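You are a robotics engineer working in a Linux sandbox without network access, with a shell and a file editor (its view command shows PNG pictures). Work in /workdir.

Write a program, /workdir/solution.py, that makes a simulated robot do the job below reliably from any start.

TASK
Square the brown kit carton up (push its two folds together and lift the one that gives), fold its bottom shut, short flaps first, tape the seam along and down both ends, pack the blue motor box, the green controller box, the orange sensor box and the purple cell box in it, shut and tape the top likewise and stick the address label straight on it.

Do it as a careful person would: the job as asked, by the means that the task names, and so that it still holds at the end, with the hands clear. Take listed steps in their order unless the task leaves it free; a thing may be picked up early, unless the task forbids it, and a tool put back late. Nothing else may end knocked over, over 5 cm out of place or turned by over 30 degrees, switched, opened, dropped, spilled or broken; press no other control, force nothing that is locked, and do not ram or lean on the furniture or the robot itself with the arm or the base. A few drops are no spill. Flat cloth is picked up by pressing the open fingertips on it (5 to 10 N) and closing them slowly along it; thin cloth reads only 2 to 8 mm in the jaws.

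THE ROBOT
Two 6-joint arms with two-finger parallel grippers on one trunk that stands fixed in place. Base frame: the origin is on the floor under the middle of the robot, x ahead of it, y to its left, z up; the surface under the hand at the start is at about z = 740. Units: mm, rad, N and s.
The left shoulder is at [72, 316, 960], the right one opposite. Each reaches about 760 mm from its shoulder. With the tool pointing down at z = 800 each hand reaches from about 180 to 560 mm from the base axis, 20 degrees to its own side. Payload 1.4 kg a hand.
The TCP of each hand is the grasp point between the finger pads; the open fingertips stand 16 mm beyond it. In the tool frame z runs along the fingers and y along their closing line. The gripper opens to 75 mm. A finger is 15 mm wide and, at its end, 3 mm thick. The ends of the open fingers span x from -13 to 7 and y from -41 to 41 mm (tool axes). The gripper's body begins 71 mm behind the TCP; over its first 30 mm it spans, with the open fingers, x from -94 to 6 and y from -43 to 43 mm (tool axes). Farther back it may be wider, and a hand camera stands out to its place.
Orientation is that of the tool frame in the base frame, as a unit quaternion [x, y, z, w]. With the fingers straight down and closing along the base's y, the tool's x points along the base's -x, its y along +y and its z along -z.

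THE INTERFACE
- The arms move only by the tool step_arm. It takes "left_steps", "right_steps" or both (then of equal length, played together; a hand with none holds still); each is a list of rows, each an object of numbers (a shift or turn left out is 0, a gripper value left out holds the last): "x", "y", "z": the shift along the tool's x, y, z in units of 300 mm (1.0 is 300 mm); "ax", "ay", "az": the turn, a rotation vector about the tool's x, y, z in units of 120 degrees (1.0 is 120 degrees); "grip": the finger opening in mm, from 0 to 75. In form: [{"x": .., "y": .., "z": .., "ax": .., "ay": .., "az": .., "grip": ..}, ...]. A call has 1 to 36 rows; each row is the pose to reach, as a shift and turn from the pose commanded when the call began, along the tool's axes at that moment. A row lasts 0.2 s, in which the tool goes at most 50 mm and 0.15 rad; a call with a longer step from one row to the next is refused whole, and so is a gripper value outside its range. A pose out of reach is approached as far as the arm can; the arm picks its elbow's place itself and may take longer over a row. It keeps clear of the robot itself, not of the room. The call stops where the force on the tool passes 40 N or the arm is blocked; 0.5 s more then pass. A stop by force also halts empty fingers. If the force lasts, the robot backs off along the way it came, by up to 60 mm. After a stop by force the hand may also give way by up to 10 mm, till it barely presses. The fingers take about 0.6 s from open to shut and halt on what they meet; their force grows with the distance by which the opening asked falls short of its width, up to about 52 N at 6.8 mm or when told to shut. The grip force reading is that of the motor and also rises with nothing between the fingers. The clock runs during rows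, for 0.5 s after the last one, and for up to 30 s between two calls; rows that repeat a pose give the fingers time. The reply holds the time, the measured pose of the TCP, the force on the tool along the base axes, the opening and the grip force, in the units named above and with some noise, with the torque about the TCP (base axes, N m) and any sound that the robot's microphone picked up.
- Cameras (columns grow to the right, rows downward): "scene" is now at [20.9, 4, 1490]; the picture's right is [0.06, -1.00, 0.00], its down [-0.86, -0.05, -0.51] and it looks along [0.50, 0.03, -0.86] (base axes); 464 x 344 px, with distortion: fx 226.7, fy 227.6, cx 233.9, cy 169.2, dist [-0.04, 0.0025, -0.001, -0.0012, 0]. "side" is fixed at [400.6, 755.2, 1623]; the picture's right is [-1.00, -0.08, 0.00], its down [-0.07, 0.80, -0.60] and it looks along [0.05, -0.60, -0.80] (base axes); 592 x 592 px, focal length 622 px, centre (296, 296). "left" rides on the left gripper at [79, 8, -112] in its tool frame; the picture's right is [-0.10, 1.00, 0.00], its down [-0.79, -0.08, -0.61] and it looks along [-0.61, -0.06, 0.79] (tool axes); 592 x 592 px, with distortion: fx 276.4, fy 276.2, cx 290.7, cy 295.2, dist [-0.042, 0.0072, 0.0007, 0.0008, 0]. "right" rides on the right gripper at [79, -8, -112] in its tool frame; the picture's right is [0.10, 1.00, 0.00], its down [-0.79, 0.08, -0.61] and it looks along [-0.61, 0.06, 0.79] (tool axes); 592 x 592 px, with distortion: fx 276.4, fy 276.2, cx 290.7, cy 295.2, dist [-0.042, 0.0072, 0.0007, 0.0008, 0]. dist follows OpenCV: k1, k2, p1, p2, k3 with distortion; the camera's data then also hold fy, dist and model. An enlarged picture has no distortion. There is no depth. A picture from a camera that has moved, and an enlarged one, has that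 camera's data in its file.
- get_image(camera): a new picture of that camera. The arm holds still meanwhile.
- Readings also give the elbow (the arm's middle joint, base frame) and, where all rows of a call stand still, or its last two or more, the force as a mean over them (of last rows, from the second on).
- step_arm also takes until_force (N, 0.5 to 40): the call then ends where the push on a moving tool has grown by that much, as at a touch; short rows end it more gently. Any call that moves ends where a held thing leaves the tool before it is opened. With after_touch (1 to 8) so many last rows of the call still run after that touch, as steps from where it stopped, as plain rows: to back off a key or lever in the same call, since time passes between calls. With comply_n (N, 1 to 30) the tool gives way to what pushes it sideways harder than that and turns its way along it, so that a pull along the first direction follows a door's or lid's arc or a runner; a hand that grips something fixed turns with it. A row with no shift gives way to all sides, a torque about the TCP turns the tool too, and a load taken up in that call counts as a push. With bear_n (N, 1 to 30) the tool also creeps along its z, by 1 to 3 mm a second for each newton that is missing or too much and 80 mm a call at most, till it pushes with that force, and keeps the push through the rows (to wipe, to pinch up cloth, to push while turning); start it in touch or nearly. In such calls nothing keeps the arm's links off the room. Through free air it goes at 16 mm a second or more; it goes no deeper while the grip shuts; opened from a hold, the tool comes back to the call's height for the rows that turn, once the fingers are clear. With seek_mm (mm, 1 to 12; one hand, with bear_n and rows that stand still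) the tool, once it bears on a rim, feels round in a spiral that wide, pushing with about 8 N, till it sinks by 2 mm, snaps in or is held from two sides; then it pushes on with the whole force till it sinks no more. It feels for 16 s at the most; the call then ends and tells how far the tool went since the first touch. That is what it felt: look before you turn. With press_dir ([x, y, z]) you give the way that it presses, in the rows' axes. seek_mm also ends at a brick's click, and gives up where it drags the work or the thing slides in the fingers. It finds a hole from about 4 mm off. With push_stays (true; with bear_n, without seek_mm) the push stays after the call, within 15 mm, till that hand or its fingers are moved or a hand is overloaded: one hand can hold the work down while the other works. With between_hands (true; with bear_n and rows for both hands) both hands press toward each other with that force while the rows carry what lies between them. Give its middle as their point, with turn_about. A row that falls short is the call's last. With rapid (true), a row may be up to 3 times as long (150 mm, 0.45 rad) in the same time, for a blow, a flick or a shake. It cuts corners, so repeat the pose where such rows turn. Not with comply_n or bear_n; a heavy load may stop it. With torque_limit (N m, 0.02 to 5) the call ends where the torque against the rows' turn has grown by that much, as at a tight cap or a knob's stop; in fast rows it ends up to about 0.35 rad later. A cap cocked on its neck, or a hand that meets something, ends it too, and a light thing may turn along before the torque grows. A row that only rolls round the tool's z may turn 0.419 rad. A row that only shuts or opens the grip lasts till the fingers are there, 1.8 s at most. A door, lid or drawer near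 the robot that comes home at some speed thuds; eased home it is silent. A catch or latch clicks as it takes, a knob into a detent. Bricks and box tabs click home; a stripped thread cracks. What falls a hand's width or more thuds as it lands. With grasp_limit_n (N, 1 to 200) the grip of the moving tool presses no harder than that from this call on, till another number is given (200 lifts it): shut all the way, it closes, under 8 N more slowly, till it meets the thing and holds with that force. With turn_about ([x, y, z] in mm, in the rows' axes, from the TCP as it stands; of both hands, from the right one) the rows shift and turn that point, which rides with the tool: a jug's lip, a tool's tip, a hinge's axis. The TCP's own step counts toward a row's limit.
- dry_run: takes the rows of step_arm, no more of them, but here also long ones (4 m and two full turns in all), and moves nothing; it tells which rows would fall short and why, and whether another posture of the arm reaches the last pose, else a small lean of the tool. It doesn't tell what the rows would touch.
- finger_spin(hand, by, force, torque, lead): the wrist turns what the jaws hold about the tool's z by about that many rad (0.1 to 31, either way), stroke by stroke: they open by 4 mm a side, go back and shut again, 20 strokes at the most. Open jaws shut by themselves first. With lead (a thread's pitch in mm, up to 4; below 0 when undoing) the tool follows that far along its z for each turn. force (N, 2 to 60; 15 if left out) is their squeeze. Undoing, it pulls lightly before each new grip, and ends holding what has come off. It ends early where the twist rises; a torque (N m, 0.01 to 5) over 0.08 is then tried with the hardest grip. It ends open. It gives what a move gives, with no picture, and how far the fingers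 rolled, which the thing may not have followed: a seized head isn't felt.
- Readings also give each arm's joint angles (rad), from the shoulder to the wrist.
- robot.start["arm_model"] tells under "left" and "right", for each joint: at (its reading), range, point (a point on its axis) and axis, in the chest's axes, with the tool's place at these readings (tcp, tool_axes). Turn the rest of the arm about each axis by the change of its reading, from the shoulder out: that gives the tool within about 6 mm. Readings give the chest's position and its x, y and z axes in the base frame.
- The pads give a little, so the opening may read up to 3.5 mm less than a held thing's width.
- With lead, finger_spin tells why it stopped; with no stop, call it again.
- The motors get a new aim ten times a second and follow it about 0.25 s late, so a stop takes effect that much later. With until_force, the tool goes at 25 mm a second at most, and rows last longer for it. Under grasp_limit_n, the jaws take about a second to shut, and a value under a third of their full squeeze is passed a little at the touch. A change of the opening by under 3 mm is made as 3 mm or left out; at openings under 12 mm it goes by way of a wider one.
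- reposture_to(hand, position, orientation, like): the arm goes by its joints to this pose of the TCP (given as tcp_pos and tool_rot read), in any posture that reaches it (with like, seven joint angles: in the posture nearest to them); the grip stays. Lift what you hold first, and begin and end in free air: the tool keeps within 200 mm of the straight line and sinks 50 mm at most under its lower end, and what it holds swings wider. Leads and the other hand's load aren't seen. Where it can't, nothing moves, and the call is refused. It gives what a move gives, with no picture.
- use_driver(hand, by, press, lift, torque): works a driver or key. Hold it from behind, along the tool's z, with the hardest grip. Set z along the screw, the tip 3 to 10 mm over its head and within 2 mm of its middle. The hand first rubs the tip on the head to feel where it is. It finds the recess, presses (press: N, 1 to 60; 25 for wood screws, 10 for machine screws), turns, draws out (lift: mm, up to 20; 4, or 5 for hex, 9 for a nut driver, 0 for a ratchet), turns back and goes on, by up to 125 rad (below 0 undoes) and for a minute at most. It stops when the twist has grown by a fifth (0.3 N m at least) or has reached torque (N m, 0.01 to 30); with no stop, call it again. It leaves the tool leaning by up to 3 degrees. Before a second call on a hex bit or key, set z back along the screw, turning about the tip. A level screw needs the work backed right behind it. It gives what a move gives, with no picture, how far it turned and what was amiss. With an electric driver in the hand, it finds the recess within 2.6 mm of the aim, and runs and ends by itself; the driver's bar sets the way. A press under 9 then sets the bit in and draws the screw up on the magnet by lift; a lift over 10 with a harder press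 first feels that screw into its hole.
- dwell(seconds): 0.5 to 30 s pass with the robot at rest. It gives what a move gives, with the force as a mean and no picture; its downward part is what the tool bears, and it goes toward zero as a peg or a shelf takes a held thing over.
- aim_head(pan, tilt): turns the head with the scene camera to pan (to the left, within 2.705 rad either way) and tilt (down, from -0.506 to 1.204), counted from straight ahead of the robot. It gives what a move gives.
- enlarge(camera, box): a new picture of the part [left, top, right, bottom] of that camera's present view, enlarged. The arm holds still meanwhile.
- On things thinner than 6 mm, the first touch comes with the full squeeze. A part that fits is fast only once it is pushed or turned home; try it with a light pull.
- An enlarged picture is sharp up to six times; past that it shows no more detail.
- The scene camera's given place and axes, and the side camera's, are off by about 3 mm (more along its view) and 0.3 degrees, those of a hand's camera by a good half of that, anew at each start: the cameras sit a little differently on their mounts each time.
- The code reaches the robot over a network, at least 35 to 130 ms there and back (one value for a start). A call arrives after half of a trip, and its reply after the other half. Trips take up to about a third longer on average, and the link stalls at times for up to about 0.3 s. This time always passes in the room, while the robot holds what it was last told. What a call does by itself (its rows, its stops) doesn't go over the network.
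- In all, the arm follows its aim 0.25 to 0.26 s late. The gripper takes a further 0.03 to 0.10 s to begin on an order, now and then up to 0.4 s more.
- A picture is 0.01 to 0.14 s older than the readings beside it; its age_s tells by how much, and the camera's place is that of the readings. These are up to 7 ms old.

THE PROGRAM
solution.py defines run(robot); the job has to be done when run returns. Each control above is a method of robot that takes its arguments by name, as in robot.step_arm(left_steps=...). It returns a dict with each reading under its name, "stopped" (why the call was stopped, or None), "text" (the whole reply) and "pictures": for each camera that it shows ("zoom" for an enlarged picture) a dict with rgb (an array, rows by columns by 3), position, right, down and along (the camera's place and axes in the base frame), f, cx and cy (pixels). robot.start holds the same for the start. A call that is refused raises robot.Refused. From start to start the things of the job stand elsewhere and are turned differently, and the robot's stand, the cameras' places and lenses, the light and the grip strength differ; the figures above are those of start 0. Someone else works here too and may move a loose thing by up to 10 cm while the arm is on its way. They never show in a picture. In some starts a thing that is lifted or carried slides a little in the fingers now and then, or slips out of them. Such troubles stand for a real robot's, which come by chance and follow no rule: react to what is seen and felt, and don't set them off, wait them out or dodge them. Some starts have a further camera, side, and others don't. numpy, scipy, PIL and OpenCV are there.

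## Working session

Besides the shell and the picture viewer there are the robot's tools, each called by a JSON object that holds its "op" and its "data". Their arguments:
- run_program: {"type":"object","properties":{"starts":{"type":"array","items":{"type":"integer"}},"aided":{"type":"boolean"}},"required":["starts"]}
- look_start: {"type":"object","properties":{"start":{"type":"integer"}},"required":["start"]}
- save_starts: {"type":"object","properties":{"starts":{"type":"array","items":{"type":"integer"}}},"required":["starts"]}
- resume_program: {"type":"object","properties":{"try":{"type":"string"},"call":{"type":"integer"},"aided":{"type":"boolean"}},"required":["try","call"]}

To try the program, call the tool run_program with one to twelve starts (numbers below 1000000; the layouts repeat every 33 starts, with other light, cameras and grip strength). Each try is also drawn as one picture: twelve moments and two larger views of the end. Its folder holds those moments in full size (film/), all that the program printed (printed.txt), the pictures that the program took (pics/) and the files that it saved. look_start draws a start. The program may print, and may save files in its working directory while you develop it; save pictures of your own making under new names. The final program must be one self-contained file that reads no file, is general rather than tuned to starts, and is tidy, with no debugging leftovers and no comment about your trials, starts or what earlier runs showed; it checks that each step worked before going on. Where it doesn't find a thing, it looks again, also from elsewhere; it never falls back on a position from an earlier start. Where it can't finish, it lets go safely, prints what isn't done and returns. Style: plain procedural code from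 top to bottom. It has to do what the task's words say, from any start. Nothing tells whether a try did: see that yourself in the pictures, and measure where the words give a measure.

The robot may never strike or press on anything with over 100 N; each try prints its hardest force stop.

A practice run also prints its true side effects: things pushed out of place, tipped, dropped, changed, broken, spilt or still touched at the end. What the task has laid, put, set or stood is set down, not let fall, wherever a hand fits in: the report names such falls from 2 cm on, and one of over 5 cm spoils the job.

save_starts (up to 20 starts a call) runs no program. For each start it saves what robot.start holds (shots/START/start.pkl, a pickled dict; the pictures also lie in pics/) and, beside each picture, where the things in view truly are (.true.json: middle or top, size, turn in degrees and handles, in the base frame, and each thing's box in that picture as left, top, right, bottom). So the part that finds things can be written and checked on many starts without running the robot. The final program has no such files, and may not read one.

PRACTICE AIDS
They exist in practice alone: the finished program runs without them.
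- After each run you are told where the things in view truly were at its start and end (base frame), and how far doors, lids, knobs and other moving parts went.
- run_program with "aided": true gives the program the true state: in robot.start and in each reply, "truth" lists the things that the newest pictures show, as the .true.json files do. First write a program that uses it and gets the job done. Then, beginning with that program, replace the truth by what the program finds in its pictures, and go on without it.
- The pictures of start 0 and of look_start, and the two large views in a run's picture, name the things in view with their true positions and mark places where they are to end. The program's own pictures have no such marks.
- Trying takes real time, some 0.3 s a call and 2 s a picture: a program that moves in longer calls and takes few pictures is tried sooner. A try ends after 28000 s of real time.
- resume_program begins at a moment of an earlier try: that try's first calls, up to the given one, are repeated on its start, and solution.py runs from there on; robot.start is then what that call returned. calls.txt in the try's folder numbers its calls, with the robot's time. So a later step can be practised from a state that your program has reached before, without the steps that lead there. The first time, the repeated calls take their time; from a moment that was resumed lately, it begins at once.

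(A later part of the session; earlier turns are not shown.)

```bash
cd /workdir; cat src/flaps.py src/dev.py exp/common.py mk.py dry.py
```

```text
# ---------------------------------------------------------------- folding flaps

STRADDLE = 42
BACK = vec(-26, 0, -4)


def mouth(stance, x):
    """The middle of the carton's upper opening, the way along its seam (to the right) and the way across it (ahead)."""
    return at(carton_pose(stance, x), [0, 0, 0]) + HIGH_WALL / 2 * Z, *heading(x[2])


def from_side(hand, u, lean, ahead):
    """Fingers pointing down, inward from the hand's own side and a little ahead, with the camera outward."""
    inward = SIDE[hand] * u
    return rot(u, ahead) @ tool_axes(math.sin(math.radians(lean)) * inward - math.cos(math.radians(lean)) * Z, -inward)


def on_flap(hinge, inward, angle, R, tip=TIP, radius=None):
    """A fingertip on the outside of a flap that is folded in by an angle: the tool's pose, the fingertip, and the ways into and along the flap."""
    a = math.radians(angle)
    along, into = math.cos(a) * Z + math.sin(a) * inward, math.cos(a) * inward - math.sin(a) * Z
    radius = radius or np.interp(angle, (-45, 0, 35, 90), (75, 54, 62, 53))
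    return tip_pose(hinge + radius * along - np.interp(angle, (110, 165), (5, 11)) * into, R, tip), tip, np.array([into, along])


def shortfall(hand, T, tip, ways):
    """How far a fingertip lags behind its place along some ways, in mm and as the pushes in N that would make up for it."""
    lag = ways @ (at(T, tip) - at(where(hand), tip))
    softness = np.array([ways @ (at(pressing(hand, T, way, tip), tip) - at(T, tip)) for way in ways])
    return lag, np.linalg.solve(softness.T, lag)


def fold(steps, push, brace=None):
    """Hands fold flaps in step by step, pushing as hard as the creases turn out to need.
    brace is a hand that holds against that: its pose, its fingertip, the way it holds and its downward push."""
    push, more = dict.fromkeys(steps[0], vec(push, 0)), 0.0
    for step in steps:
        for _ in range(3):
            goal = {h: pressing(h, T, push[h] @ ways, tip) for h, (T, tip, ways) in step.items()}
            if brace:
                hand, B, point, way, down = brace
                goal[hand] = pressing(hand, B, (more - sum(push[h] @ step[h][2] @ way for h in step)) * way - down * Z, point)
            if move(goal, speed=110):
                return
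            lags = {h: shortfall(h, *s) for h, s in step.items()}
            push = {h: np.clip(push[h] + (0.8, 0.5) * lags[h][1], (3, -2), (13, 3)) for h in step}
            if brace:
                more = float(np.clip(more + 0.6 * shortfall(hand, B, point, way[None])[1][0], -3, 3))
            snap('s','side',vec(440,0,918),420); tell(str({h:(lags[h][0].round().tolist(),push[h].round(1).tolist(),force(h).round(0).tolist()) for h in step})+' %.1f'%more)
            if all(lags[h][0].max() < 9 or push[h][0] == 13 or step[h][2][0, 2] < -0.95 for h in step):
                break


def fold_short_flaps(o, u, w, deepest):
    def step(angle):
        return {h: on_flap(o - SIDE[h] * (LONG + CARD) / 2 * u - CARD * Z + 12 * w, SIDE[h] * u, angle,
                           from_side(h, u, np.interp(angle, (110, 165), (30, 11)), 12)) for h in HANDS}

    def free(angle, up=0):
        return {h: shifted(s[0], up * Z) for h, s in step(angle).items()}

    travel(free(-35, 50), grips={h: 0 for h in HANDS})
    together([free(-35), free(-12)], speed=100)
    fold([step(a) for a in (5, 22, 40, 62, 85, 105, 125, deepest - 15, deepest)], 5)
    together([free(deepest - 15), free(125), free(100), free(60, 20), free(60, 90)], speed=120)


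def seam_hold(o, u, along):
    return tip_pose(o + along * u + 5 * Z, from_side("left", u, 45, 0))


def fold_long_flaps(o, u, w):
    """Folds both long flaps down; the left hand ends astride the seam and holds them there."""
    half, hook = (SHORT + CARD) / 2, TIP + STRADDLE / 2 * Y

    def far(angle, radius=None, along=-70):
        return on_flap(o + along * u + half * w, -w, angle, from_side("left", u, 45, np.interp(angle, (30, 80), (12, 0))), hook, radius)

    def near(angle):
        return on_flap(o - 40 * u - half * w, w, angle, rot(u, np.interp(angle, (30, 60), (0, 22))) @ leaning(u, -35), TIP,
                       np.interp(angle, (45, 90), (60, 52)))

    def on_edge(angle, down=0.0, ahead=0.0, up=0.0):
        T = tip_pose(o - 35 * u - half * w + 77 * (rot(-u, angle) @ Z) + (3 + up) * Z, leaning(u, -35), BACK)
        return pressing("right", T, ahead * w - down * Z, BACK)

    travel({"left": shifted(far(-18, along=-45)[0], 50 * Z), "right": on_edge(0, up=45)}, grips={"left": STRADDLE, "right": 0})
    brace = far(5, 44, -45)[0]
    move({"left": [far(-22, 48, -45)[0], far(-8, 44, -45)[0], far(0, 44, -45)[0], pressing("left", brace, -2.5 * w, hook)],
          "right": [on_edge(0, up=20), on_edge(0, up=10), on_edge(0), on_edge(0, 6, 0.5), on_edge(14, 12, 2.5), on_edge(28, 9, 3)]}, speed=100)
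    tell('edge')
    fold([{"right": near(a)} for a in (45, 66, 90)], 7, ("left", brace, hook, -w, 0))
    flat = near(90)[0]
    move({"left": [far(-8, 48, -45)[0], far(-8)[0]], "right": pressing("right", flat, -13 * Z)}, speed=100); show('braced')
    fold([{"left": far(a)} for a in (8, 24, 42, 64, 88)], 7, ("right", flat, TIP, w, 13))
    move({"left": pressing("left", seam_hold(o, u, -70), -17 * Z), "right": pressing("right", flat, -7 * Z)}, speed=80); show('both')
    R = where("right")
    move({"right": [R, shifted(R, 25 * Z + 25 * u - 25 * w), shifted(R, 60 * Z + 120 * u - 60 * w)]}, speed=150)


# ---------------------------------------------------------------- development only
import pickle, os, json, copy, time
np.set_printoptions(precision=1, suppress=True, linewidth=170)
_call = call
_print = print


def print(*a, **k):
    with open("out.txt", "a") as f:
        _print(*a, **k, file=f)


DEV = {"n": 0, "t0": time.time()}


def call(name, **args):
    r = _call(name, **args)
    DEV["n"] += 1
    DEV["truth"] = r.get("truth", DEV.get("truth"))
    with open("log.txt", "a") as f:
        a = {k: (len(v) if k.endswith("steps") else v) for k, v in args.items()}
        keep = [l for l in r["text"].split("\n") if not l.startswith(("chest", "head", "left_elbow", "right_elbow"))]
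        f.write(f"#{DEV['n']} {name} {a} real {time.time()-DEV['t0']:.1f} stopped={r.get('stopped')} | " + " | ".join(keep) + "\n")
    return r


_move = move


def move(*a, **k):
    out = _move(*a, **k)
    with open("rec.jsonl", "a") as f:
        r = S["reply"]
        f.write(json.dumps({"n": DEV["n"], "t": r["t"], "stop": out, "truth": r.get("truth"), **{h: {"aim": S["aim"][h].tolist(), "T": where(h).tolist(), "F": r[h + "_wrist_force"], "M": r[h + "_torque"], "w": width(h)} for h in HANDS}}) + "\n")
    return out


def mark(name):
    """Saves the program's state so that a try can be resumed here."""
    print(f"== mark {name} call {DEV['n']} t {S['reply']['t']}")
    st = {k: v for k, v in S.items() if k not in ("robot", "reply")}
    st["lens"] = {c: dict({k: v for k, v in p.items() if k not in ("brown", "light")}, rgb=np.zeros(p["rgb"].shape, np.uint8)) for c, p in st.get("lens", {}).items()}
    pickle.dump((DEV["n"], st), open(f"mark_{name}.pkl", "wb"))


def restore(robot, blob):
    import base64, zlib
    n, st = pickle.loads(zlib.decompress(base64.b64decode(blob)))
    S.update(st)
    S.setdefault("load", {})
    S["robot"] = robot
    S["reply"] = robot.start
    DEV["n"] = n


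def show(tag="", hands=HANDS):
    for h in hands:
        T, A = where(h), S["aim"][h]
        print(f"[{DEV['n']}] {tag} {h[0]} tip {at(T,TIP)} off {at(T,TIP)-at(A,TIP)} roff {np.degrees(rotvec(T[:3,:3]@A[:3,:3].T))} F {force(h)} w {width(h)} m {motor_joints(h,A)[1]:.2f}", (S["reply"]["stopped"] or "")[:70])


def snap(name, camera="side", centre=None, span=None):
    """Debug picture: the whole view, or an enlargement round a point (span in mm)."""
    from PIL import Image
    if centre is None:
        r = call("get_image", camera=camera)
        p = r["pictures"][camera]
    else:
        c = S.setdefault("devcams", {}).get(camera)
        if c is None or camera in HANDS:
            c = call("get_image", camera=camera)["pictures"][camera]
            c = S["devcams"][camera] = dict({k: v for k, v in c.items() if k != "rgb"}, shape=c["rgb"].shape)
        d = np.asarray(centre, float) - c["position"]
        z = d @ c["along"]
        u, v, half = c["cx"] + c["f"] * (d @ c["right"]) / z, c["cy"] + c["f"] * (d @ c["down"]) / z, c["f"] * span / z / 2
        H, W = c["shape"][:2]
        hv = half * H / W
        r = call("enlarge", camera=camera, box=[int(max(0, u - half)), int(max(0, v - hv)), int(min(W, u + half)), int(min(H, v + hv))])
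        p = r["pictures"]["zoom"]
    Image.fromarray(np.asarray(p["rgb"], np.uint8)).save(f"s{DEV['n']:04d}_{name}.png")
    return p


def truth(name=None):
    T = {t["name"].replace("brown kit ", ""): t for t in DEV.get("truth") or []}
    return T if name is None else T.get(name)


def tell(tag=""):
    T = truth()
    out = []
    for n, t in T.items():
        if "now" in t:
            if abs(t["now"]) > 0.95: out.append(f"{''.join(w[0] for w in n.split()[1:])}={t['now']:.1f}")
    c = T.get("carton")
    print(f"[{DEV['n']}] {tag} carton", c and (c["centre"], c["yaw"], c["tilt"]), " ".join(sorted(out)))


def note(name, thing):
    pickle.dump((thing, {k: v for k, v in S.items() if k != "robot"}, DEV.get("truth")), open(f"n{DEV['n']:04d}_{name}.pkl", "wb"))


def start_no():
    return int(os.getcwd().split("start")[-1].split("_")[0])


def true_carton():
    """(stance, numbers, flaps) from the truth of the panels in view."""
    from scipy.optimize import least_squares
    T = truth(); obs = {}; flaps = dict(S.get("flaps", {})); ang = None
    for n, t in T.items():
        w = n.split()
        if n == "carton": obs["front"] = t["centre"]
        elif w[0] == "carton" and w[-1] == "wall": obs[w[1]] = t["centre"]; ang = t["now"] if w[1] != "back" else 180 - t["now"]
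        elif w[0] == "carton" and w[-1] == "flap":
            k = (w[1], -1 if w[2] == "bottom" else 1); obs[k] = t["centre"]; flaps[k] = t["now"]
    if len(obs) < 3: return None
    c = np.mean(list(obs.values()), 0); best = None
    for st in STANCES:
        for yaw in (-90, 90):
            def f(x):
                B = tube(st, x, flaps)
                return np.concatenate([B[k][0][:3, 3] - v for k, v in obs.items()] + [[0 if ang is None else 3 * (x[3] - ang)]])
            r = least_squares(f, [c[0], c[1], yaw, ang or 90], max_nfev=12)
            if best is None or r.cost < best[0]: best = (r.cost, st, r.x, yaw)
    return best[1], best[2], flaps, math.sqrt(2 * best[0] / len(obs))


def report(stance, x, share):
    t = true_carton() if DEV.get("truth") else None
    print(f"[{DEV['n']}] SEEN {stance} {x} share {share:.2f}", f"TRUE {t[0]} {t[1]} rms {t[3]:.1f} err {x - t[1]}" if t else "")
def lean(u, w, inward, forward):
    z = math.tan(math.radians(inward))*u + math.tan(math.radians(forward))*w - Z
    return tool_axes(z, -w)
def frame():
    t=truth('carton'); a=math.radians(t['yaw']); u=vec(math.cos(a),math.sin(a),0)
    return vec(*t['centre'][:2],TABLE),u,np.cross(Z,u)
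def ang():
    t=truth('carton right wall') or truth('carton left wall')
    return t['now'] if t else 180-truth('carton back wall')['now']
def tipsnap(name,h,half=50,cy=262):
    from PIL import Image
    r=call('enlarge',camera=h,box=[290-half,cy-half,290+half,cy+half])
    Image.fromarray(np.asarray(r['pictures']['zoom']['rgb'],np.uint8)).save(f"s{DEV['n']:04d}_{name}{h[0]}.png")
def axes():
    T=S['carton']; return T[:3,3],T[:3,0],T[:3,1]
def peek(name,span=520,cam='side'):
    o,u,w=axes(); snap(name,cam,o+40*u+60*Z,span); tell(name)
def state(tag=''):
    call('enlarge',camera='side',box=[100,100,500,500]) if False else None
    tell(tag)
def look_from(hand,eye,target,tiltdeg=25):
    best=None
    for roll in range(0,360,10):
        R=tool_axes(target-eye,rot(Z,roll)@X+0.3*Z*math.sin(math.radians(roll)))@rot(Y,tiltdeg); T=pose(eye-R@vec(79,0,-112),R)
        m=min(motor_joints(hand,T)[1],0.4); low=at(T,[[0,41,16],[0,-41,16],[-94,0,-90]])[:,2].min()
        sc=m+min(low-830,0)*0.01
        if best is None or sc>best[0]: best=(sc,T)
    return best
def savepic(name,p):
    from PIL import Image
    Image.fromarray(np.asarray(p['rgb'],np.uint8)).save(f"s{DEV['n']:04d}_{name}.png"); pickle.dump(p,open(f"p{DEV['n']:04d}_{name}.pkl",'wb'))
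OFF=vec(4.5,4.5,0)
def gun_truth():
    g=truth('red tape gun'); return pose(vec(*g['centre'])+OFF,rot(Z,g['yaw']))@pose([141.5,-50.5,0])
def grasp(b,x=-200,flip=False):
    b=math.radians(b); return pose([x,33.5,-4],tool_axes(vec(math.sin(b),0,-math.cos(b)),X if flip else -X))
def gun_at(p,s,psi):
    a=math.radians(psi); x=-(math.cos(a)*Z+math.sin(a)*s); z=np.cross(Z,s); return pose(p,np.column_stack([x,np.cross(z,x),z]))
def gunlines():
    def box(c,h):
        pts=CORNERS*h+c; return [pts[[i,j]] for i in range(8) for j in range(i) if np.abs(CORNERS[i]-CORNERS[j]).sum()==2]
    def cyl(c,r,h):
        a=np.linspace(0,2*np.pi,40); return [np.column_stack([c[0]+r*np.cos(a),c[1]+r*np.sin(a),np.full(40,z)]) for z in (-h,h)]
    return box(vec(-234.5,33.5,0),vec(64.5,10,16.5))+cyl((0,0),12,25)+cyl((-107,58.5),54.5,25)+[np.array([[-12,26,-25],[-12,26,25.]])]
def overlay(name,p,lines):
    im=cv2.resize(np.ascontiguousarray(p['rgb'],np.uint8),None,fx=1.5,fy=1.5,interpolation=cv2.INTER_CUBIC)
    for l in lines: cv2.polylines(im,[np.int32((project(p,p['C'],l)*1.5+0.25)*8)],False,(0,255,0),1,cv2.LINE_AA,3)
    cv2.imwrite(f"s{DEV['n']:04d}_{name}.png",im[...,::-1]); pickle.dump(p,open(f"p{DEV['n']:04d}_{name}.pkl",'wb'))
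def gunpic(name,G,cam='scene',pts=None):
    p=picture(cam,at(G,CORNERS*(175,85,30)+(-143,50,0)) if pts is None else pts); overlay(name,p,[at(G,l) for l in gunlines()]); return p
def grip(h,g,hold=0,**o): return move({},grips={h:g},hold=hold,**o)
def gun_now(): return where('right')@inv(S['g2'])
def gun_aim(G,F=0*Z): return pressing('right',G@S['g2'],F,inv(S['g2'])[:3,3])
def gshow(tag,o,s):
    G=gun_now(); A=S['aim']['right']@inv(S['g2']); B=np.column_stack([s,np.cross(Z,s),Z])
    psi=lambda G: math.degrees(math.atan2(-G[:3,0]@s,-G[2,0]))
    t=truth('red tape gun')
    print(f"[{DEV['n']}] {tag} roller {(G[:3,3]-o)@B} psi {psi(G):.1f} roll {math.degrees(math.asin(G[2,2])):.1f} aim-at {(A[:3,3]-G[:3,3])@B} F {force('right')@B} w {width('right')}",S['reply']['stopped'] or '',[l for l in S['reply']['text'].split('\n') if 'sound' in l or 'hear' in l])
def views(name,c,span=260,cams=('side','scene')):
    for cam in cams: snap(name+cam[:2],cam,c,span)
EDGE=vec(6,0,16)
def side_pose(h,O,u,w,half,a,gam=45):
    n=SIDE[h]*u; a=math.radians(a); g=math.radians(gam); d=math.cos(a)*w-math.sin(a)*Z
    return tip_pose(O-half*n,tool_axes(math.cos(g)*d+math.sin(g)*n,n),EDGE),n
def go(seq,**k): return move({h:[p[h] for p in seq] for h in seq[0]},**k)
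def slide(O,u,half,O2,u2):
    def P(O,u,out=0,f=0):
        return {h:pressing(h,tip_pose(O-SIDE[h]*(half+out)*u,lean(u,np.cross(Z,u),35*SIDE[h],0)),f*SIDE[h]*u) for h in HANDS}
    travel(P(O+130*Z,u,50),grips={h:0 for h in HANDS})
    go([P(O,u,25),P(O,u,0,3)],speed=120); snap('s1'); tell(); show('s1')
    go([P(O2+3*Z,u2,0,3)],speed=120); snap('s2'); tell(); show('s2')
    go([P(O2,u2,25),P(O2+130*Z,u2,50)],speed=150)
def quarter(O,u,half,O2,u2,top,dz=34,dw=0,f=7,opening=50,gam=35):
    def raw(h,t,a0,lift=True,out=0):
        c=O+(O2-O)*t; uu=unit(u+(u2-u)*t); ww=np.cross(Z,uu)
        if lift: c[2]=top
        return side_pose(h,c+rot(-uu,90*t)@(dz*Z+dw*ww),uu,ww,half+out,a0+90*t,gam)
    def margin(h,a0): return min(motor_joints(h,pressing(h,T,f*n,EDGE))[1] for T,n in [raw(h,t,a0,l) for t in (0,1) for l in (0,1)]+[raw(h,0.5,a0)])
    A0={h:max(range(10,45,2),key=lambda a:margin(h,a)) for h in HANDS}; print(A0,{h:margin(h,A0[h]) for h in HANDS})
    def P(t,lift=False,out=0,f=0,up=0,da=0):
        r={}
        for h in HANDS:
            T,n=raw(h,t,A0[h]+da,lift,out); r[h]=shifted(pressing(h,T,f*n+0.5*lift*Z,EDGE),up*Z)
        return r
    travel(P(0,out=60,up=50,da=5),grips={h:opening for h in HANDS})
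    go([P(0,out=45),P(0,out=15)],speed=120); settle(P(0,out=15)); show('beside')
    go([P(0),P(0,f=f)],speed=70); show('squeezed'); snap('sq'); tell()
    go([P(0,True,f=f)],speed=120); show('lifted'); snap('li'); tell()
    go([P(t,True,f=f) for t in np.linspace(0,1,7)[1:]],speed=120); show('turned'); snap('tu'); tell()
    go([P(1,f=f)],speed=60); show('down')
    go([P(1),P(1,out=20,da=-5),P(1,out=50,up=60,da=-25)],speed=100); snap('fr'); tell(); print(truth('carton'))
def hull_points(opening):
    o=opening/2; pts=[]
    for z,x0,t in ((16,-10,3),(0,-22,6),(-17,-40,12),(-32,-60,20),(-43,-96,27),(-66,-96,27)):
        for x in np.linspace(x0,6,1+math.ceil((6-x0)/18)): pts+=[(x,sg*(o+d),z) for sg in (-1,1) for d in (0,t)]
    pts+=[(x,y,z) for x in (-94,-69,-44,-19,6) for y in (-43,0,43) for z in (-66,-82)]
    pts+=[(-44+29*math.cos(a),29*math.sin(a),z) for a in np.arange(8)*math.pi/4 for z in (-105,-135,-165,-195)]
    pts+=[(x,0,-118) for x in (0,20,40,60)]+[(x,y,z) for x,z in ((62,-118),(79,-100),(96,-118),(79,-135)) for y in (-21,21)]
    return np.array(pts,float)
def quarter2(O,u,half,O2,u2,top,dz=42,dw=0,f=8,opening=40,gam=45,gam2=45,pics=True,A0=None):
    def raw(h,t,a0,lift=True,out=0):
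        c=O+(O2-O)*t; uu=unit(u+(u2-u)*t); ww=np.cross(Z,uu)
        if lift: c[2]=top
        return side_pose(h,c+rot(-uu,90*t)@(dz*Z+dw*ww),uu,ww,half+out,a0+90*t,gam+(gam2-gam)*t)
    def margin(h,a0): return min(motor_joints(h,pressing(h,T,f*n,EDGE))[1] for T,n in [raw(h,t,a0,l) for t in (0,1) for l in (0,1)]+[raw(h,0.5,a0)])
    A0=A0 or {h:max(range(10,45,2),key=lambda a:margin(h,a)) for h in HANDS}; print(A0,{h:round(margin(h,A0[h]),2) for h in HANDS})
    def P(t,lift=False,out=0,f=0,up=0,da=0):
        r={}
        for h in HANDS:
            T,n=raw(h,t,A0[h]+da,lift,out); r[h]=shifted(pressing(h,T,f*n+0.7*lift*Z,EDGE),up*Z)
        return r
    def look(n):
        if pics: snap(n); tell()
    travel(P(0,out=50,up=60,da=8),grips={h:opening for h in HANDS})
    go([P(0,out=35),P(0,out=12)],speed=120); settle(P(0,out=12)); show('beside')
    go([P(0),P(0,f=f)],speed=70); show('squeezed'); look('sq')
    go([P(0,True,f=f)],speed=80); show('lifted'); look('li')
    for ts in (np.split(np.linspace(0,1,7)[1:],3) if pics else [np.linspace(0,1,7)[1:]]):
        go([P(t,True,f=f) for t in ts],speed=120); show('turned'); look('tu')
    go([P(1,f=f)],speed=60); show('down'); look('do')
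    go([P(1),P(1,out=20,da=-5),P(1,out=50,up=60,da=-25)],speed=100); snap('fr'); tell(); print(truth('carton'))
#!/usr/bin/env python3
"""mk.py exp.py [try mark]: builds solution.py from src parts + an experiment; with a mark, embeds the saved state as BLOB."""
import sys, glob, base64, zlib, pickle, os
parts = [p for p in open('/workdir/src/ORDER').read().split()]
txt = ''.join(open('/workdir/src/' + p).read() for p in parts)
txt += open('/workdir/src/dev.py').read() + '\n' + open('/workdir/exp/common.py').read()
if len(sys.argv) > 2:
    d = glob.glob(f'/workdir/runs/{sys.argv[2]}*')[0]
    f = glob.glob(d + f'/**/mark_{sys.argv[3]}.pkl', recursive=True)[0]
    raw = open(f, 'rb').read()
    print('resume', os.path.basename(d), 'call', pickle.loads(raw)[0])
    txt += f'\nBLOB = {base64.b64encode(zlib.compress(raw))!r}\n'
else:
    txt += '\nBLOB = None\n'
txt += '\n' + open(sys.argv[1]).read()
compile(txt, 'solution.py', 'exec')
open('/workdir/solution.py', 'w').write(txt)
#!/usr/bin/env python3
"""dry.py: runs solution.py (with a BLOB) on an ideal robot; prints the least reach margin of each call."""
import runpy, numpy as np, os, sys, pickle, zlib, base64, math
from scipy.spatial.transform import Rotation
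os.makedirs('/tmp/dry',exist_ok=True); os.chdir('/tmp/dry')
for f in os.listdir('.'): os.remove(f)
g={'__name__':'sol'}; exec(compile(open('/workdir/solution.py').read(),'solution.py','exec'),g)
n,st=pickle.loads(zlib.decompress(base64.b64decode(g['BLOB'])))
class R:
    class Refused(Exception): pass
    def __init__(s): s.T={h:st['sent'][h].copy() for h in g['HANDS']}; s.w={h:75. for h in s.T}; s.t=0; s.start=s.reply(); s.n=0
    def reply(s):
        r={'t':s.t,'stopped':None,'text':'','pictures':{}}
        for h,T in s.T.items(): r.update({h+'_tcp_pos':T[:3,3].tolist(),h+'_tool_rot':Rotation.from_matrix(T[:3,:3]).as_quat().tolist(),h+'_wrist_force':[0,0,0],h+'_torque':[0,0,0],h+'_width':s.w[h],h+'_finger_force':0})
        return r
    def step_arm(s,**k):
        out=[]
        for h in s.T:
            rows=k.get(h+'_steps')
            if not rows: continue
            P=[s.T[h]@g['pose'](np.array([r['x'],r['y'],r['z']])*300,g['spin'](np.array([r['ax'],r['ay'],r['az']])*math.radians(120))) for r in rows]
            gaps=[g['gap'](a,b) for a,b in zip([s.T[h]]+P,P)]; f=3 if k.get('rapid') else 1
            assert max(d for d,a in gaps)<=50*f and max(a for d,a in gaps)<=0.15*f,('too long',h,max(d for d,a in gaps),max(a for d,a in gaps))
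            q,m=min((g['joints_for'](h,T) for T in P),key=lambda c:c[1]); s.T[h]=P[-1]; s.w[h]=rows[-1].get('grip',s.w[h]); nr=len(rows)
            if m<0.06 or '-v' in sys.argv: out.append(f"{h[0]} m {m:.2f} q {np.degrees(q).round()}")
        s.t+=0.2*nr+0.5
        if out: print(g['DEV']['n']+1,*out)
        return s.reply()
    def __getattr__(s,name): return lambda **k: s.reply()
for name in ('snap','tipsnap','views','tell','show','gshow','gunpic','mark','note','settle'): g[name]=lambda *a,**k: None
g['find_carton']=lambda stance,x,*a,**k:(stance,np.array(x,float))
g['print']=print; g['picture']=lambda *a,**k: None; g['gun_truth']=lambda: g['pose']([428,-266,769],g['rot']([0,0,1],60))@g['pose']([141.5,-50.5,0]); g['truth']=lambda *a: {}
r=R()
try: g['run'](r); print('dry ok, t %.0f'%r.t)
except g['Trouble'] as e:
    import traceback; print('TROUBLE',e,[ (f.name,f.line[:70]) for f in traceback.extract_tb(e.__traceback__)[1:3]])
```

```bash
cd /workdir; ls -t exp | head -30; for f in g2 t1 t4 t6; do echo "#### $f"; cat exp/$f.py; done; cat lib.py sheet.py a17.py; ls runs | tail -12
```

```text
t6.py
t5.py
t4.py
t3.py
t2.py
t1.py
fl2.py
fl1.py
r6.py
turn_dbg.py
r5.py
r4.py
r3.py
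r2.py
r1.py
q4.py
p1.py
q3.py
common.py
q2.py
q1.py
f1.py
h1.py
g4.py
g3.py
g2.py
e9.py
g1.py
e8.py
e7.py
#### g2
def run(robot):
    restore(robot,BLOB)
    travel(PARK,grips={'right':50})
    G=pose([622,-341.5,769]); gunpic('home',G)
    g1=grasp(0,-190); T=G@g1
    travel({'right':shifted(T,60*Z)}); move({'right':T},speed=100); settle({'right':T}); show('at',['right'])
    grip('right',0); show('shut',['right'])
    g1=inv(G)@where('right')
    centre=at(G,[-141.5,50.5,0])
    G2=pose(centre+vec(-40,60,0),rot(Z,62))@pose([107,-58.5,0])
    move({'right':shifted(G@g1,35*Z)},speed=100); show('lifted',['right']); gunpic('lifted',where('right')@inv(g1)); print(truth('red tape gun'))
    move({'right':[shifted(G2@g1,35*Z)]},speed=150); show('turned',['right'])
    move({'right':[shifted(G2@g1,2*Z)]},speed=60); show('down',['right'])
    G2=on_table(table_numbers(where('right')@inv(g1)))@pose([0,0,29])
    grip('right',50); move({'right':shifted(S['aim']['right'],60*Z)})
    g2=grasp(15,-200,True); T=G2@g2
    print(np.degrees(motor_joints('right',T)[0]))
    travel({'right':shifted(T,60*Z)}); gunpic('rest',G2); print(truth('red tape gun'))
    gunpic('resth',G2,'right')
    mark('rest')
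    move({'right':T},speed=100); settle({'right':T}); show('at',['right'])
    grip('right',0); show('shut',['right'])
    g2=inv(G2)@where('right'); S['g2']=g2; S['G2']=G2
    move({'right':shifted(T,100*Z)},speed=100); show('lifted',['right'])
    s=rot(Z,110)@X
    travel({'right':gun_at(vec(450,-80,940),s,10)@g2},hold=3); show('up',['right'])
    gunpic('up',where('right')@inv(g2)); print(truth('red tape gun')); snap('side')
    mark('held')
#### t1
def run(robot):
    restore(robot,BLOB); x=vec(437,0,-88.3,90); o,u,w=mouth('bottom up',x); s=-u
    G2=pose(vec(423,-271,769)+OFF,rot(Z,60))@pose([141.5,-50.5,0]); gunpic('rest',G2)
    g2=grasp(15,-200,True); T=G2@g2
    travel({'right':shifted(T,70*Z)},grips={'right':50})
    move({'right':T},speed=100); settle({'right':T}); show('at',['right'])
    grip('right',0); show('shut',['right'])
    S['g2']=inv(G2)@where('right'); S['G2']=G2
    S['load']['right']=(4.4,at(inv(S['g2']),[-112,42,-3]))
    move({'right':shifted(T,110*Z)},speed=100); show('lifted',['right'])
    e=o+113.5*u+2*Z
    def G(d,h,psi): return gun_at(e+d*s+h*Z,s,psi)
    travel({'right':gun_aim(G(-55,-30,-10))},hold=2); gshow('near',e,s)
    gunpic('near',gun_now()); views('near',e)
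    S['e']=e; S['s']=s
    mark('near')
    move({'right':[gun_aim(G(-25,-45,-10)),gun_aim(G(-12,-45,-10)),gun_aim(G(-12,-45,-10),7*s)]},speed=60); gshow('wall',e,s); views('wall',e); tell()
    mark('wall')
    move({'right':gun_aim(G(-12,-10,-10),7*s+1*Z)},speed=50); gshow('up',e,s); views('up',e); tell()
    move({'right':[gun_aim(G(-9,9,0),5*s-5*Z),gun_aim(G(0,12,0),2*s-10*Z),gun_aim(G(25,12,0),2*s-12*Z)]},speed=50); gshow('over',e,s); views('over',e); tell()
    move({'right':gun_aim(G(90,12,0),2*s-12*Z)},speed=50); gshow('along',e,s); views('along',e+40*s); tell()
    print(truth().keys())
    mark('along')
#### t4
def steer(G,F,ways,tol=6,speed=60,tries=3):
    P=inv(S['g2'])[:3,3]; ways=np.array(ways)
    for _ in range(tries):
        move({'right':gun_aim(G,F+S['extra']@S['B'])},speed=speed)
        lag,need=shortfall('right',G@S['g2'],P,ways)
        S['extra']=np.clip(S['extra']+0.7*S['B']@(need@ways),-3,3)
        gshow('  steer %s'%S['extra'].round(1),S['e'],S['s'])
        if np.abs(lag).max()<tol: break
def run(robot):
    restore(robot,BLOB); x=vec(437,0,-88.3,90); o,u,w=mouth('bottom up',x); s=-u
    G2=pose(vec(423,-271,769)+OFF,rot(Z,60))@pose([141.5,-50.5,0])
    g2=grasp(-8,-198,True); T=G2@g2
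    travel({'right':shifted(T,70*Z)},grips={'right':50})
    move({'right':T},speed=100); settle({'right':T}); show('at',['right'])
    grip('right',0); show('shut',['right'])
    g=inv(G2)@where('right'); print('g2',g[:3,3],np.degrees(rotvec(g[:3,:3]@g2[:3,:3].T))); S['g2']=g; S['G2']=G2
    S['load']['right']=(4.4,at(inv(S['g2']),[-112,42,-3]))
    move({'right':shifted(T,110*Z)},speed=100); show('lifted',['right'])
    e=o+113.5*u+2*Z; f=e+227*s; S['e']=e; S['s']=s; S['B']=np.array([s,w,Z]); S['extra']=np.zeros(3)
    def G(d,h,psi): return gun_at(e+d*s+h*Z,s,psi)
    travel({'right':gun_aim(G(-55,-40,0))},hold=2); gshow('near',e,s)
    gunpic('near',gun_now()); gunpic('hand',gun_now(),'right',at(gun_now(),CORNERS*(70,70,25)+(-150,50,0)))
    steer(G(-25,-58,0),0*Z,[w,Z],4)
    move({'right':gun_aim(G(-8,-58,0),4*s+S['extra']@S['B'])},speed=50); gshow('wall',e,s)
    steer(G(-8,-15,0),3*s+1.5*Z,[w,Z]); views('up',e,cams=('scene',))
    steer(G(-2,24,0),1.5*s+1.5*Z,[w,Z],8); views('high',e)
    steer(G(20,22,0),1.5*s+.5*Z,[s,w,Z],10)
    S['extra'][2]=0
    steer(G(22,12,0),1.5*s-8*Z,[s,w],10); views('over',e); tell()
    steer(G(115,12,0),1.5*s-8*Z,[s,w],10); tell()
    mark('along')
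    R=tool_axes(-math.sin(math.radians(60))*s-0.5*Z,s)@rot(Z,270); T=tip_pose(o+90*s+66*w+3*Z,R)
    L=where('left'); move({'left':[L,shifted(L,25*Z+15*s)]},speed=100); tell('free')
    travel({'left':shifted(T,35*Z)},grips={'left':0}); views('free',e+100*s,330,('side',)); tell()
    move({'left':[T,pressing('left',T,-12*Z)]},speed=80); show('hold',['left'])
    def G(d,h,psi): return gun_at(f+d*s+h*Z,s,psi)
    def look(n):
        gshow(n,f,s); snap(n,'side',f,330); snap(n,'left'); tell()
    steer(G(-20,12,0),1.5*s-7*Z,[s,w],10); look('top')
    mark('top')
    steer(G(-10,14,0),1.5*s,[s,w,Z],10); steer(G(60,12,0),1.5*s,[s,w,Z],10); look('out')
    mark('out')
    steer(G(62,-20,0),1.5*s-0.7*Z,[s,w,Z],10); look('d20')
    steer(G(52,-45,0),1*s-1.5*Z,[s,w,Z],10); look('d45')
    mark('off')
#### t6
def run(robot):
    restore(robot,BLOB); s=rot(Z,87)@X; w=np.cross(s,Z); f=vec(428.5,6,920)+113.5*s
    def G(d,h,psi): return gun_at(f+d*s+h*Z,s,psi)
    def go1(n,*a,pic=True):
        move({'right':[gun_aim(g,F) for g,F in a]},speed=50,turn=0.5); gshow(n,f,s)
        if pic: snap(n,'side',f,240); snap(n,'left'); tell()
    go1('edge',(G(-5,12,10),.5*s-6*Z),pic=False)
    go1('free',(G(-3,14,15),0*s),(G(28,12,20),0*s),(G(32,-12,25),0*s),pic=False)
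    go1('wall',(G(12,-12,25),0*s),(G(12,-12,25),-5*s))
    go1('down',(G(12,-35,25),-5*s-.5*Z))
    go1('down2',(G(12,-55,25),-5*s-.5*Z))
    go1('tilt',(G(18,-55,5),-5*s))
    go1('off',(G(50,-50,5),0*s),(G(50,20,5),0*s))
import glob,pickle,os,sys,json
from PIL import Image
for p in open('/workdir/src/ORDER').read().split(): exec(compile(open('/workdir/src/'+p).read(),p,'exec'))
np.set_printoptions(precision=1, suppress=True, linewidth=170)
def grid(ims,cols,size,out='/workdir/v/a.png'):
    ims=[cv2.resize(np.ascontiguousarray(i),(size,int(size*i.shape[0]/i.shape[1])),interpolation=cv2.INTER_AREA) for i in ims]
    h=max(i.shape[0] for i in ims); W=np.zeros((h*((len(ims)+cols-1)//cols),size*cols,3),np.uint8)
    for k,i in enumerate(ims): W[h*(k//cols):h*(k//cols)+i.shape[0],size*(k%cols):size*(k%cols+1)]=i
    Image.fromarray(W).save(out)
def tr(start,name):
    for t in start['truth']:
        if t['name'].replace('brown kit ','')==name: return t
#!/usr/bin/env python3
"""sheet.py run [pattern] [cols] [size] [from] [to]: contact sheet of the snaps of a run -> v/a.png"""
import sys, glob, os
from PIL import Image, ImageDraw
d = glob.glob(f'/workdir/runs/{sys.argv[1]}*')[0]
pat = sys.argv[2] if len(sys.argv) > 2 else '*'
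cols = int(sys.argv[3]) if len(sys.argv) > 3 else 4
size = int(sys.argv[4]) if len(sys.argv) > 4 else 400
fs = sorted(set(f for p in pat.split(',') for f in glob.glob(d + f'/**/s[0-9][0-9][0-9][0-9]_{p}.png', recursive=True)))
if len(sys.argv) > 5: fs = fs[int(sys.argv[5]):int(sys.argv[6])]
ims = [Image.open(f).convert('RGB') for f in fs]
h = max(int(size * i.height / i.width) for i in ims)
cols = min(cols, len(ims))
W = Image.new('RGB', (cols * size, h * ((len(ims) + cols - 1) // cols)))
for k, (f, im) in enumerate(zip(fs, ims)):
    im = im.resize((size, int(size * im.height / im.width)), Image.LANCZOS)
    D = ImageDraw.Draw(im); t = os.path.basename(f)[1:-4]; D.rectangle([0, 0, 6 * len(t) + 4, 12], fill='black'); D.text((2, 0), t, fill='yellow')
    W.paste(im, (size * (k % cols), h * (k // cols)))
W.save('/workdir/v/a.png'); print(len(ims), W.size)
from lib import *
exec(open('exp/common.py').read())
S['error']={h:np.zeros(12) for h in HANDS}; S['load']={}
np.set_printoptions(precision=2)
def study(cx,cy,sd,top,b,psi_end,ending):
    s=rot(Z,sd)@X; w=np.cross(s,Z); o=vec(cx,cy,top); g=grasp(b,-200,True)
    path=[(10,12,0),(60,12,0),(113,12,psi_end/2)]+([(150,8,psi_end),(175,0,psi_end),(160,-45,psi_end),(150,-55,psi_end)] if ending=='B' else [(125,0,psi_end),(125,-55,psi_end)])
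    Gs=[gun_at(o+d*s+h*Z,s,p) for d,h,p in path]
    mr=min(motor_joints('right',G@g)[1] for G in Gs)
    RB=np.vstack([arm_balls('right',G@g,22) for G in Gs]); GB=[b for G in Gs for b in gun_blocks(G)]
    best=[]
    for along,lean_,az,roll in itertools.product((30,60,95),(30,45,60),(-90,-60,-45,-30,-15,0),range(0,360,45)):
        d=rot(Z,az)@s   # way from tip toward wrist
        R=tool_axes(-math.sin(math.radians(lean_))*d-math.cos(math.radians(lean_))*Z,d)@rot(Z,roll)
        T=tip_pose(o+along*s+64*w+2*Z,R); m=motor_joints('left',T)[1]
        if m<0.15: continue
        B=arm_balls('left',T,0)
        if distance(B[8:],[(pose(o-90*Z,rot(Z,sd)),vec(113,78,90))])<3: continue
        best.append((min(distance(B,GB),between(B,RB)),distance(B,GB),between(B,RB),m,along,lean_,az,roll))
    best.sort(reverse=True); print(cx,cy,sd,top,'b',b,ending,psi_end,'mr %.2f'%mr,*[np.array(x).round(1).tolist() for x in best[:2]])
for a in ((437,0,92,920,-14,0,'B'),(437,0,115,920,5,0,'B'),(437,0,115,920,5,20,'B'),(437,-30,115,920,5,20,'B'),(437,0,130,920,15,20,'B'),(437,0,115,920,5,48,'A'),(437,0,135,920,15,48,'A'),(437,-30,150,920,15,48,'A'),(437,0,165,920,15,48,'A'),(437,0,115,845,5,20,'B'),(437,0,135,845,15,48,'A'),(437,0,165,845,15,48,'A')): study(*a)
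056_start45
057_start45
058_start45
059_start45
060_start45
061_start45
062_start45
063_start45
064_start45
065_start45
066_start45
067_start45
```

View /workdir/start0/pics/000_side.png

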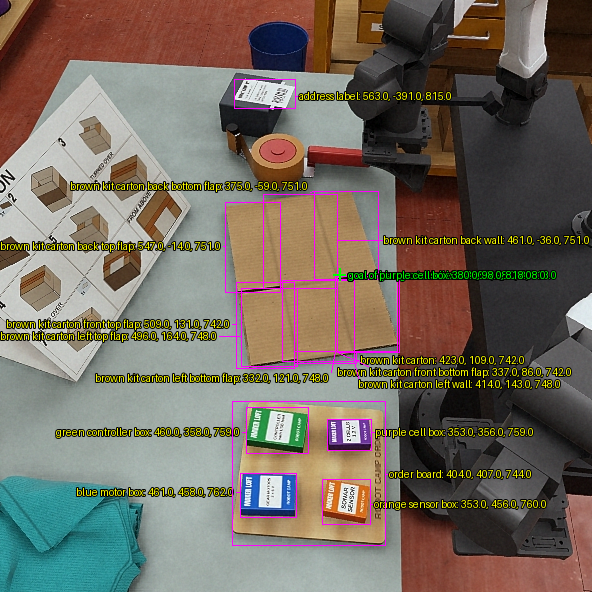

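View /workdir/start0/pics/000_scene.png

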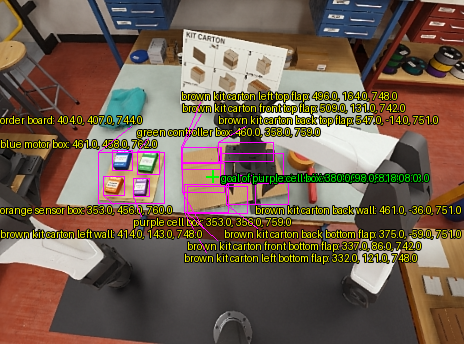

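```bash
cd /workdir; cat runs/067*/out.txt; ./sheet.py 067 '*' 4 400; cp v/a.png v/b.png; ./sheet.py 065 '*' 4 400; cat runs/065*/out.txt | cut -c1-220
```

```text
[209] edge roller [-7.1 -0.4 10.4] psi 9.5 roll 0.3 aim-at [-14.5  12.5 -39.6] F [-4.7  2.   0. ] w 21.9  ['heard: rip']
[210] free roller [ 6.1 -1.8 22.1] psi 15.2 roll -0.5 aim-at [0. 0. 0.] F [ 2.6 -0.6 -4.4] w 21.9  []
[211] wall roller [15.1 -7.4 40.2] psi 14.6 roll -2.6 aim-at [0. 0. 0.] F [-6.3  2.4 -5.8] w 21.9  []
[213]  carton ([352.0, 10.0, 866.0], -93.0, 90) bbf=91.0 bw=90.3 fbf=90.9 ftf=3.0 lbf=99.9 ltf=1.2 lw=89.7 rbf=100.7
[214] down roller [  5.4 -10.3  50.1] psi 17.0 roll -3.6 aim-at [0. 0. 0.] F [-1.6  0.7 -4.1] w 21.9  []
[216]  carton ([352.0, 10.0, 866.0], -93.0, 90) bbf=91.0 bw=90.3 fbf=90.9 ftf=3.0 lbf=99.8 ltf=1.2 lw=89.7 rbf=100.7
[217] down2 roller [ -0.  -13.6  54. ] psi 18.5 roll -4.6 aim-at [0. 0. 0.] F [-4.6  0.9 -4.2] w 21.9  []
[219]  carton ([352.0, 10.0, 866.0], -93.0, 90) bbf=91.0 bw=90.3 fbf=90.9 ftf=3.0 lbf=99.8 ltf=1.2 lw=89.7 rbf=100.6
[220] tilt roller [ -8.5 -27.1  16. ] psi 6.3 roll -5.4 aim-at [-48.1  34.1 -93.6] F [2.9 0.7 6.2] w 21.9  ['heard: rip']
[222]  carton ([352.0, 10.0, 866.0], -93.0, 90) bbf=91.0 bw=90.3 fbf=90.9 ftf=2.9 lbf=99.8 ltf=1.2 lw=89.7 rbf=100.6
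[223] off roller [57.  -8.1 38.2] psi 2.8 roll -2.1 aim-at [ -7.    8.1 -18.3] F [-1.4  0.5 -5.4] w 21.9  ['heard: snap']
[225]  carton ([352.0, 10.0, 866.0], -93.0, 90) bbf=91.0 bw=90.3 fbf=91.1 ftf=3.0 lbf=101.9 ltf=1.2 lw=89.7 rbf=100.8
10 (1600, 1200)
16 (1600, 1600)
[176] at r tip [ 411.1 -328.3  748.2] off [3.4 2.1 2. ] roff [ 0.2 -0.3 -0.2] F [-0.1  1.   1.4] w 49.9 m 0.09 
[177] shut r tip [ 409.3 -328.2  746.7] off [1.6 2.2 0.5] roff [ 0.2 -0.3 -0.2] F [1.8 0.8 0.9] w 21.9 m 0.09 
g2 [-199.    35.5   -6.8] [-0.2 -0.3 -0.2]
[178] lifted r tip [ 411.8 -326.8  856.7] off [ 0.4  1.6 -2.8] roff [0.3 0.1 0.2] F [-0.6 -0.3 -5.3] w 21.9 m 0.09 
[180] near roller [-52.8  -3.9 -36. ] psi -0.6 roll -0.8 aim-at [-2.2  3.9 -4. ] F [ 0.6 -1.3 -3.1] w 21.9  []
[183]   steer [ 0.   0.9 -1. ] roller [-22.8  -1.8 -53.1] psi -0.5 roll -0.7 aim-at [-2.2  1.8 -5. ] F [-0.4  0.1 -1.9] w 21.9  []
[184]   steer [ 0.   1.4 -1.6] roller [-22.4  -1.6 -54.3] psi -0.4 roll -0.5 aim-at [-5.   3.  -7.1] F [-1.9  0.5 -1.4] w 21.9  []
[185] wall roller [ -3.7  -0.4 -57.4] psi -1.7 roll -0.1 aim-at [38.2 -1.2 15.1] F [-3.8  1.2 -0.8] w 21.9  []
[186]   steer [ 0.   1.3 -2.8] roller [  9.8 -11.4   4.5] psi -4.3 roll -3.2 aim-at [18.7  2.4  5.8] F [-1.  -0.9 -4.7] w 21.9  []
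[187]   steer [ 0.  3. -3.] roller [25.4 -8.7  7.7] psi -5.9 roll -3.6 aim-at [ -1.8   7.1 -11.9] F [-0.4  0.6 -1.9] w 21.9  []
[188]   steer [ 0.  3. -3.] roller [ 24.8 -11.2  10. ] psi -6.1 roll -4.1 aim-at [ 0.7  2.  -3.5] F [-0.3  0.4 -2.3] w 21.9  []
[191]   steer [ 0.   1.  -2.6] roller [ 15.5 -11.2  37.4] psi -3.8 roll -3.0 aim-at [-1.5  3.5 -2.1] F [-0.3  1.9 -7.7] w 21.9  []
[192]   steer [-0.   0.1 -2.4] roller [12.4 -4.7 29.6] psi -2.8 roll -1.2 aim-at [ 0.   4.8 -4. ] F [ 0.8 -1.9 -2.6] w 21.9  []
[195]   steer [-1.1 -0.4 -0.9] roller [30.7  6.6 11.5] psi -1.1 roll 1.6 aim-at [-1.3  2.1 -1.8] F [-3.5  3.8 -5.7] w 21.9  []
[196]   steer [-1.6 -1.   0.1] roller [24.2  3.2 15.5] psi -0.3 roll 0.9 aim-at [-2.   0.6  1.5] F [-1.1  3.9 -6.1] w 21.9  []
[197]   steer [-1.5 -0.3  0. ] roller [17.7  4.6 11.4] psi 0.5 roll 0.8 aim-at [-41.7  53.8 -78.9] F [-1.1  1.8  5.7] w 21.9  ['heard: rip']
[199]  carton ([352.0, 10.0, 866.0], -93.0, 90) bbf=91.0 bw=90.3 fbf=90.9 lbf=99.6 ltf=1.2 lw=89.7 rbf=100.5
[200]   steer [-0.8 -0.5  0. ] roller [102.7   0.2  11.3] psi 1.4 roll 0.5 aim-at [-37.   40.5 -71. ] F [-3.2  0.5  3.2] w 21.9  ['heard: rip']
[201]   steer [-0.5 -0.5  0. ] roller [108.1   0.5  11.3] psi 0.6 roll 0.4 aim-at [-33.5  39.3 -69.4] F [ 0.4 -1.2  4.2] w 21.9  ['heard: rip']
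[201]  carton ([352.0, 10.0, 866.0], -93.0, 90) bbf=91.0 bw=90.3 fbf=90.9 lbf=99.9 ltf=1.2 lw=89.7 rbf=100.7
== mark along call 201 t 238.3
[202] free carton ([352.0, 10.0, 866.0], -93.0, 90) bbf=91.0 btf=1.0 bw=90.3 fbf=90.9 lbf=99.9 ltf=1.2 lw=89.7 rbf=100.7
[204]  carton ([352.0, 10.0, 866.0], -93.0, 90) bbf=91.0 btf=1.0 bw=90.3 fbf=90.9 lbf=99.9 ltf=1.2 lw=89.7 rbf=100.7
[205] hold l tip [497.9  90.2 921.1] off [  8.3 -22.4  68.4] roff [-11.   -3.7  -0.8] F [-2.2  1.3 11. ] w 0.0 m 0.49 
[206]   steer [-0.7 -0.   0. ] roller [210.2   2.3  11.2] psi -1.1 roll 0.3 aim-at [-32.3  23.9 -59.1] F [-3.9  1.4  1.8] w 21.9  ['heard: rip, rip']
[206] top roller [-16.8   2.3  11.2] psi -1.1 roll 0.3 aim-at [-32.3  23.9 -59.1] F [-3.9  1.4  1.8] w 21.9  ['heard: rip, rip']
[208]  carton ([352.0, 10.0, 866.0], -93.0, 90) bbf=91.0 bw=90.3 fbf=90.9 ftf=3.0 lbf=99.9 ltf=1.2 lw=89.7 rbf=100.7
== mark top call 208 t 248.2
[209]   steer [-1.  -0.2 -0.3] roller [226.9  -2.2  22.3] psi -2.6 roll -0.9 aim-at [ 2.   2.1 -2.7] F [-2.4  1.5 -5. ] w 21.9  []
[210]   steer [-1.2 -0.  -0.7] roller [293.5  -0.6  19.7] psi -2.1 roll -0.5 aim-at [-1.4  2.2 -7.9] F [-2.6  1.6 -3.9] w 21.9  []
[210] out roller [66.5 -0.6 19.7] psi -2.1 roll -0.5 aim-at [-1.4  2.2 -7.9] F [-2.6  1.6 -3.9] w 21.9  []
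[212]  carton ([352.0, 10.0, 866.0], -93.0, 90) bbf=91.0 bw=90.3 fbf=90.9 ftf=2.9 lbf=99.9 ltf=1.2 lw=89.7 rbf=100.7
== mark out call 212 t 252.5
[213]   steer [-1.   0.3 -0.7] roller [286.1   2.1 -23.1] psi 0.8 roll 0.7 aim-at [-1.   2.  -9.4] F [ 0.1  0.4 -2.6] w 21.9  []
[213] d20 roller [ 59.1   2.1 -23.1] psi 0.8 roll 0.7 aim-at [-1.   2.  -9.4] F [ 0.1  0.4 -2.6] w 21.9  []
[215]  carton ([352.0, 10.0, 866.0], -93.0, 90) bbf=91.0 bw=90.3 fbf=90.9 ftf=2.9 lbf=99.8 lw=89.7 rbf=100.7 rw=89.7
[216]   steer [-1.2  0.6 -1. ] roller [285.1   0.4 -40.2] psi -0.9 roll -0.4 aim-at [-20.7   5.1 -25.8] F [-3.7  2.  -2.3] w 21.9  []
[216] d45 roller [ 58.1   0.4 -40.2] psi -0.9 roll -0.4 aim-at [-20.7   5.1 -25.8] F [-3.7  2.  -2.3] w 21.9  []
[218]  carton ([352.0, 10.0, 866.0], -93.0, 90) bbf=91.0 bw=90.3 fbf=90.9 ftf=2.9 lbf=99.8 ltf=1.2 lw=89.7 rbf=100.6
== mark off call 218 t 256.7
```

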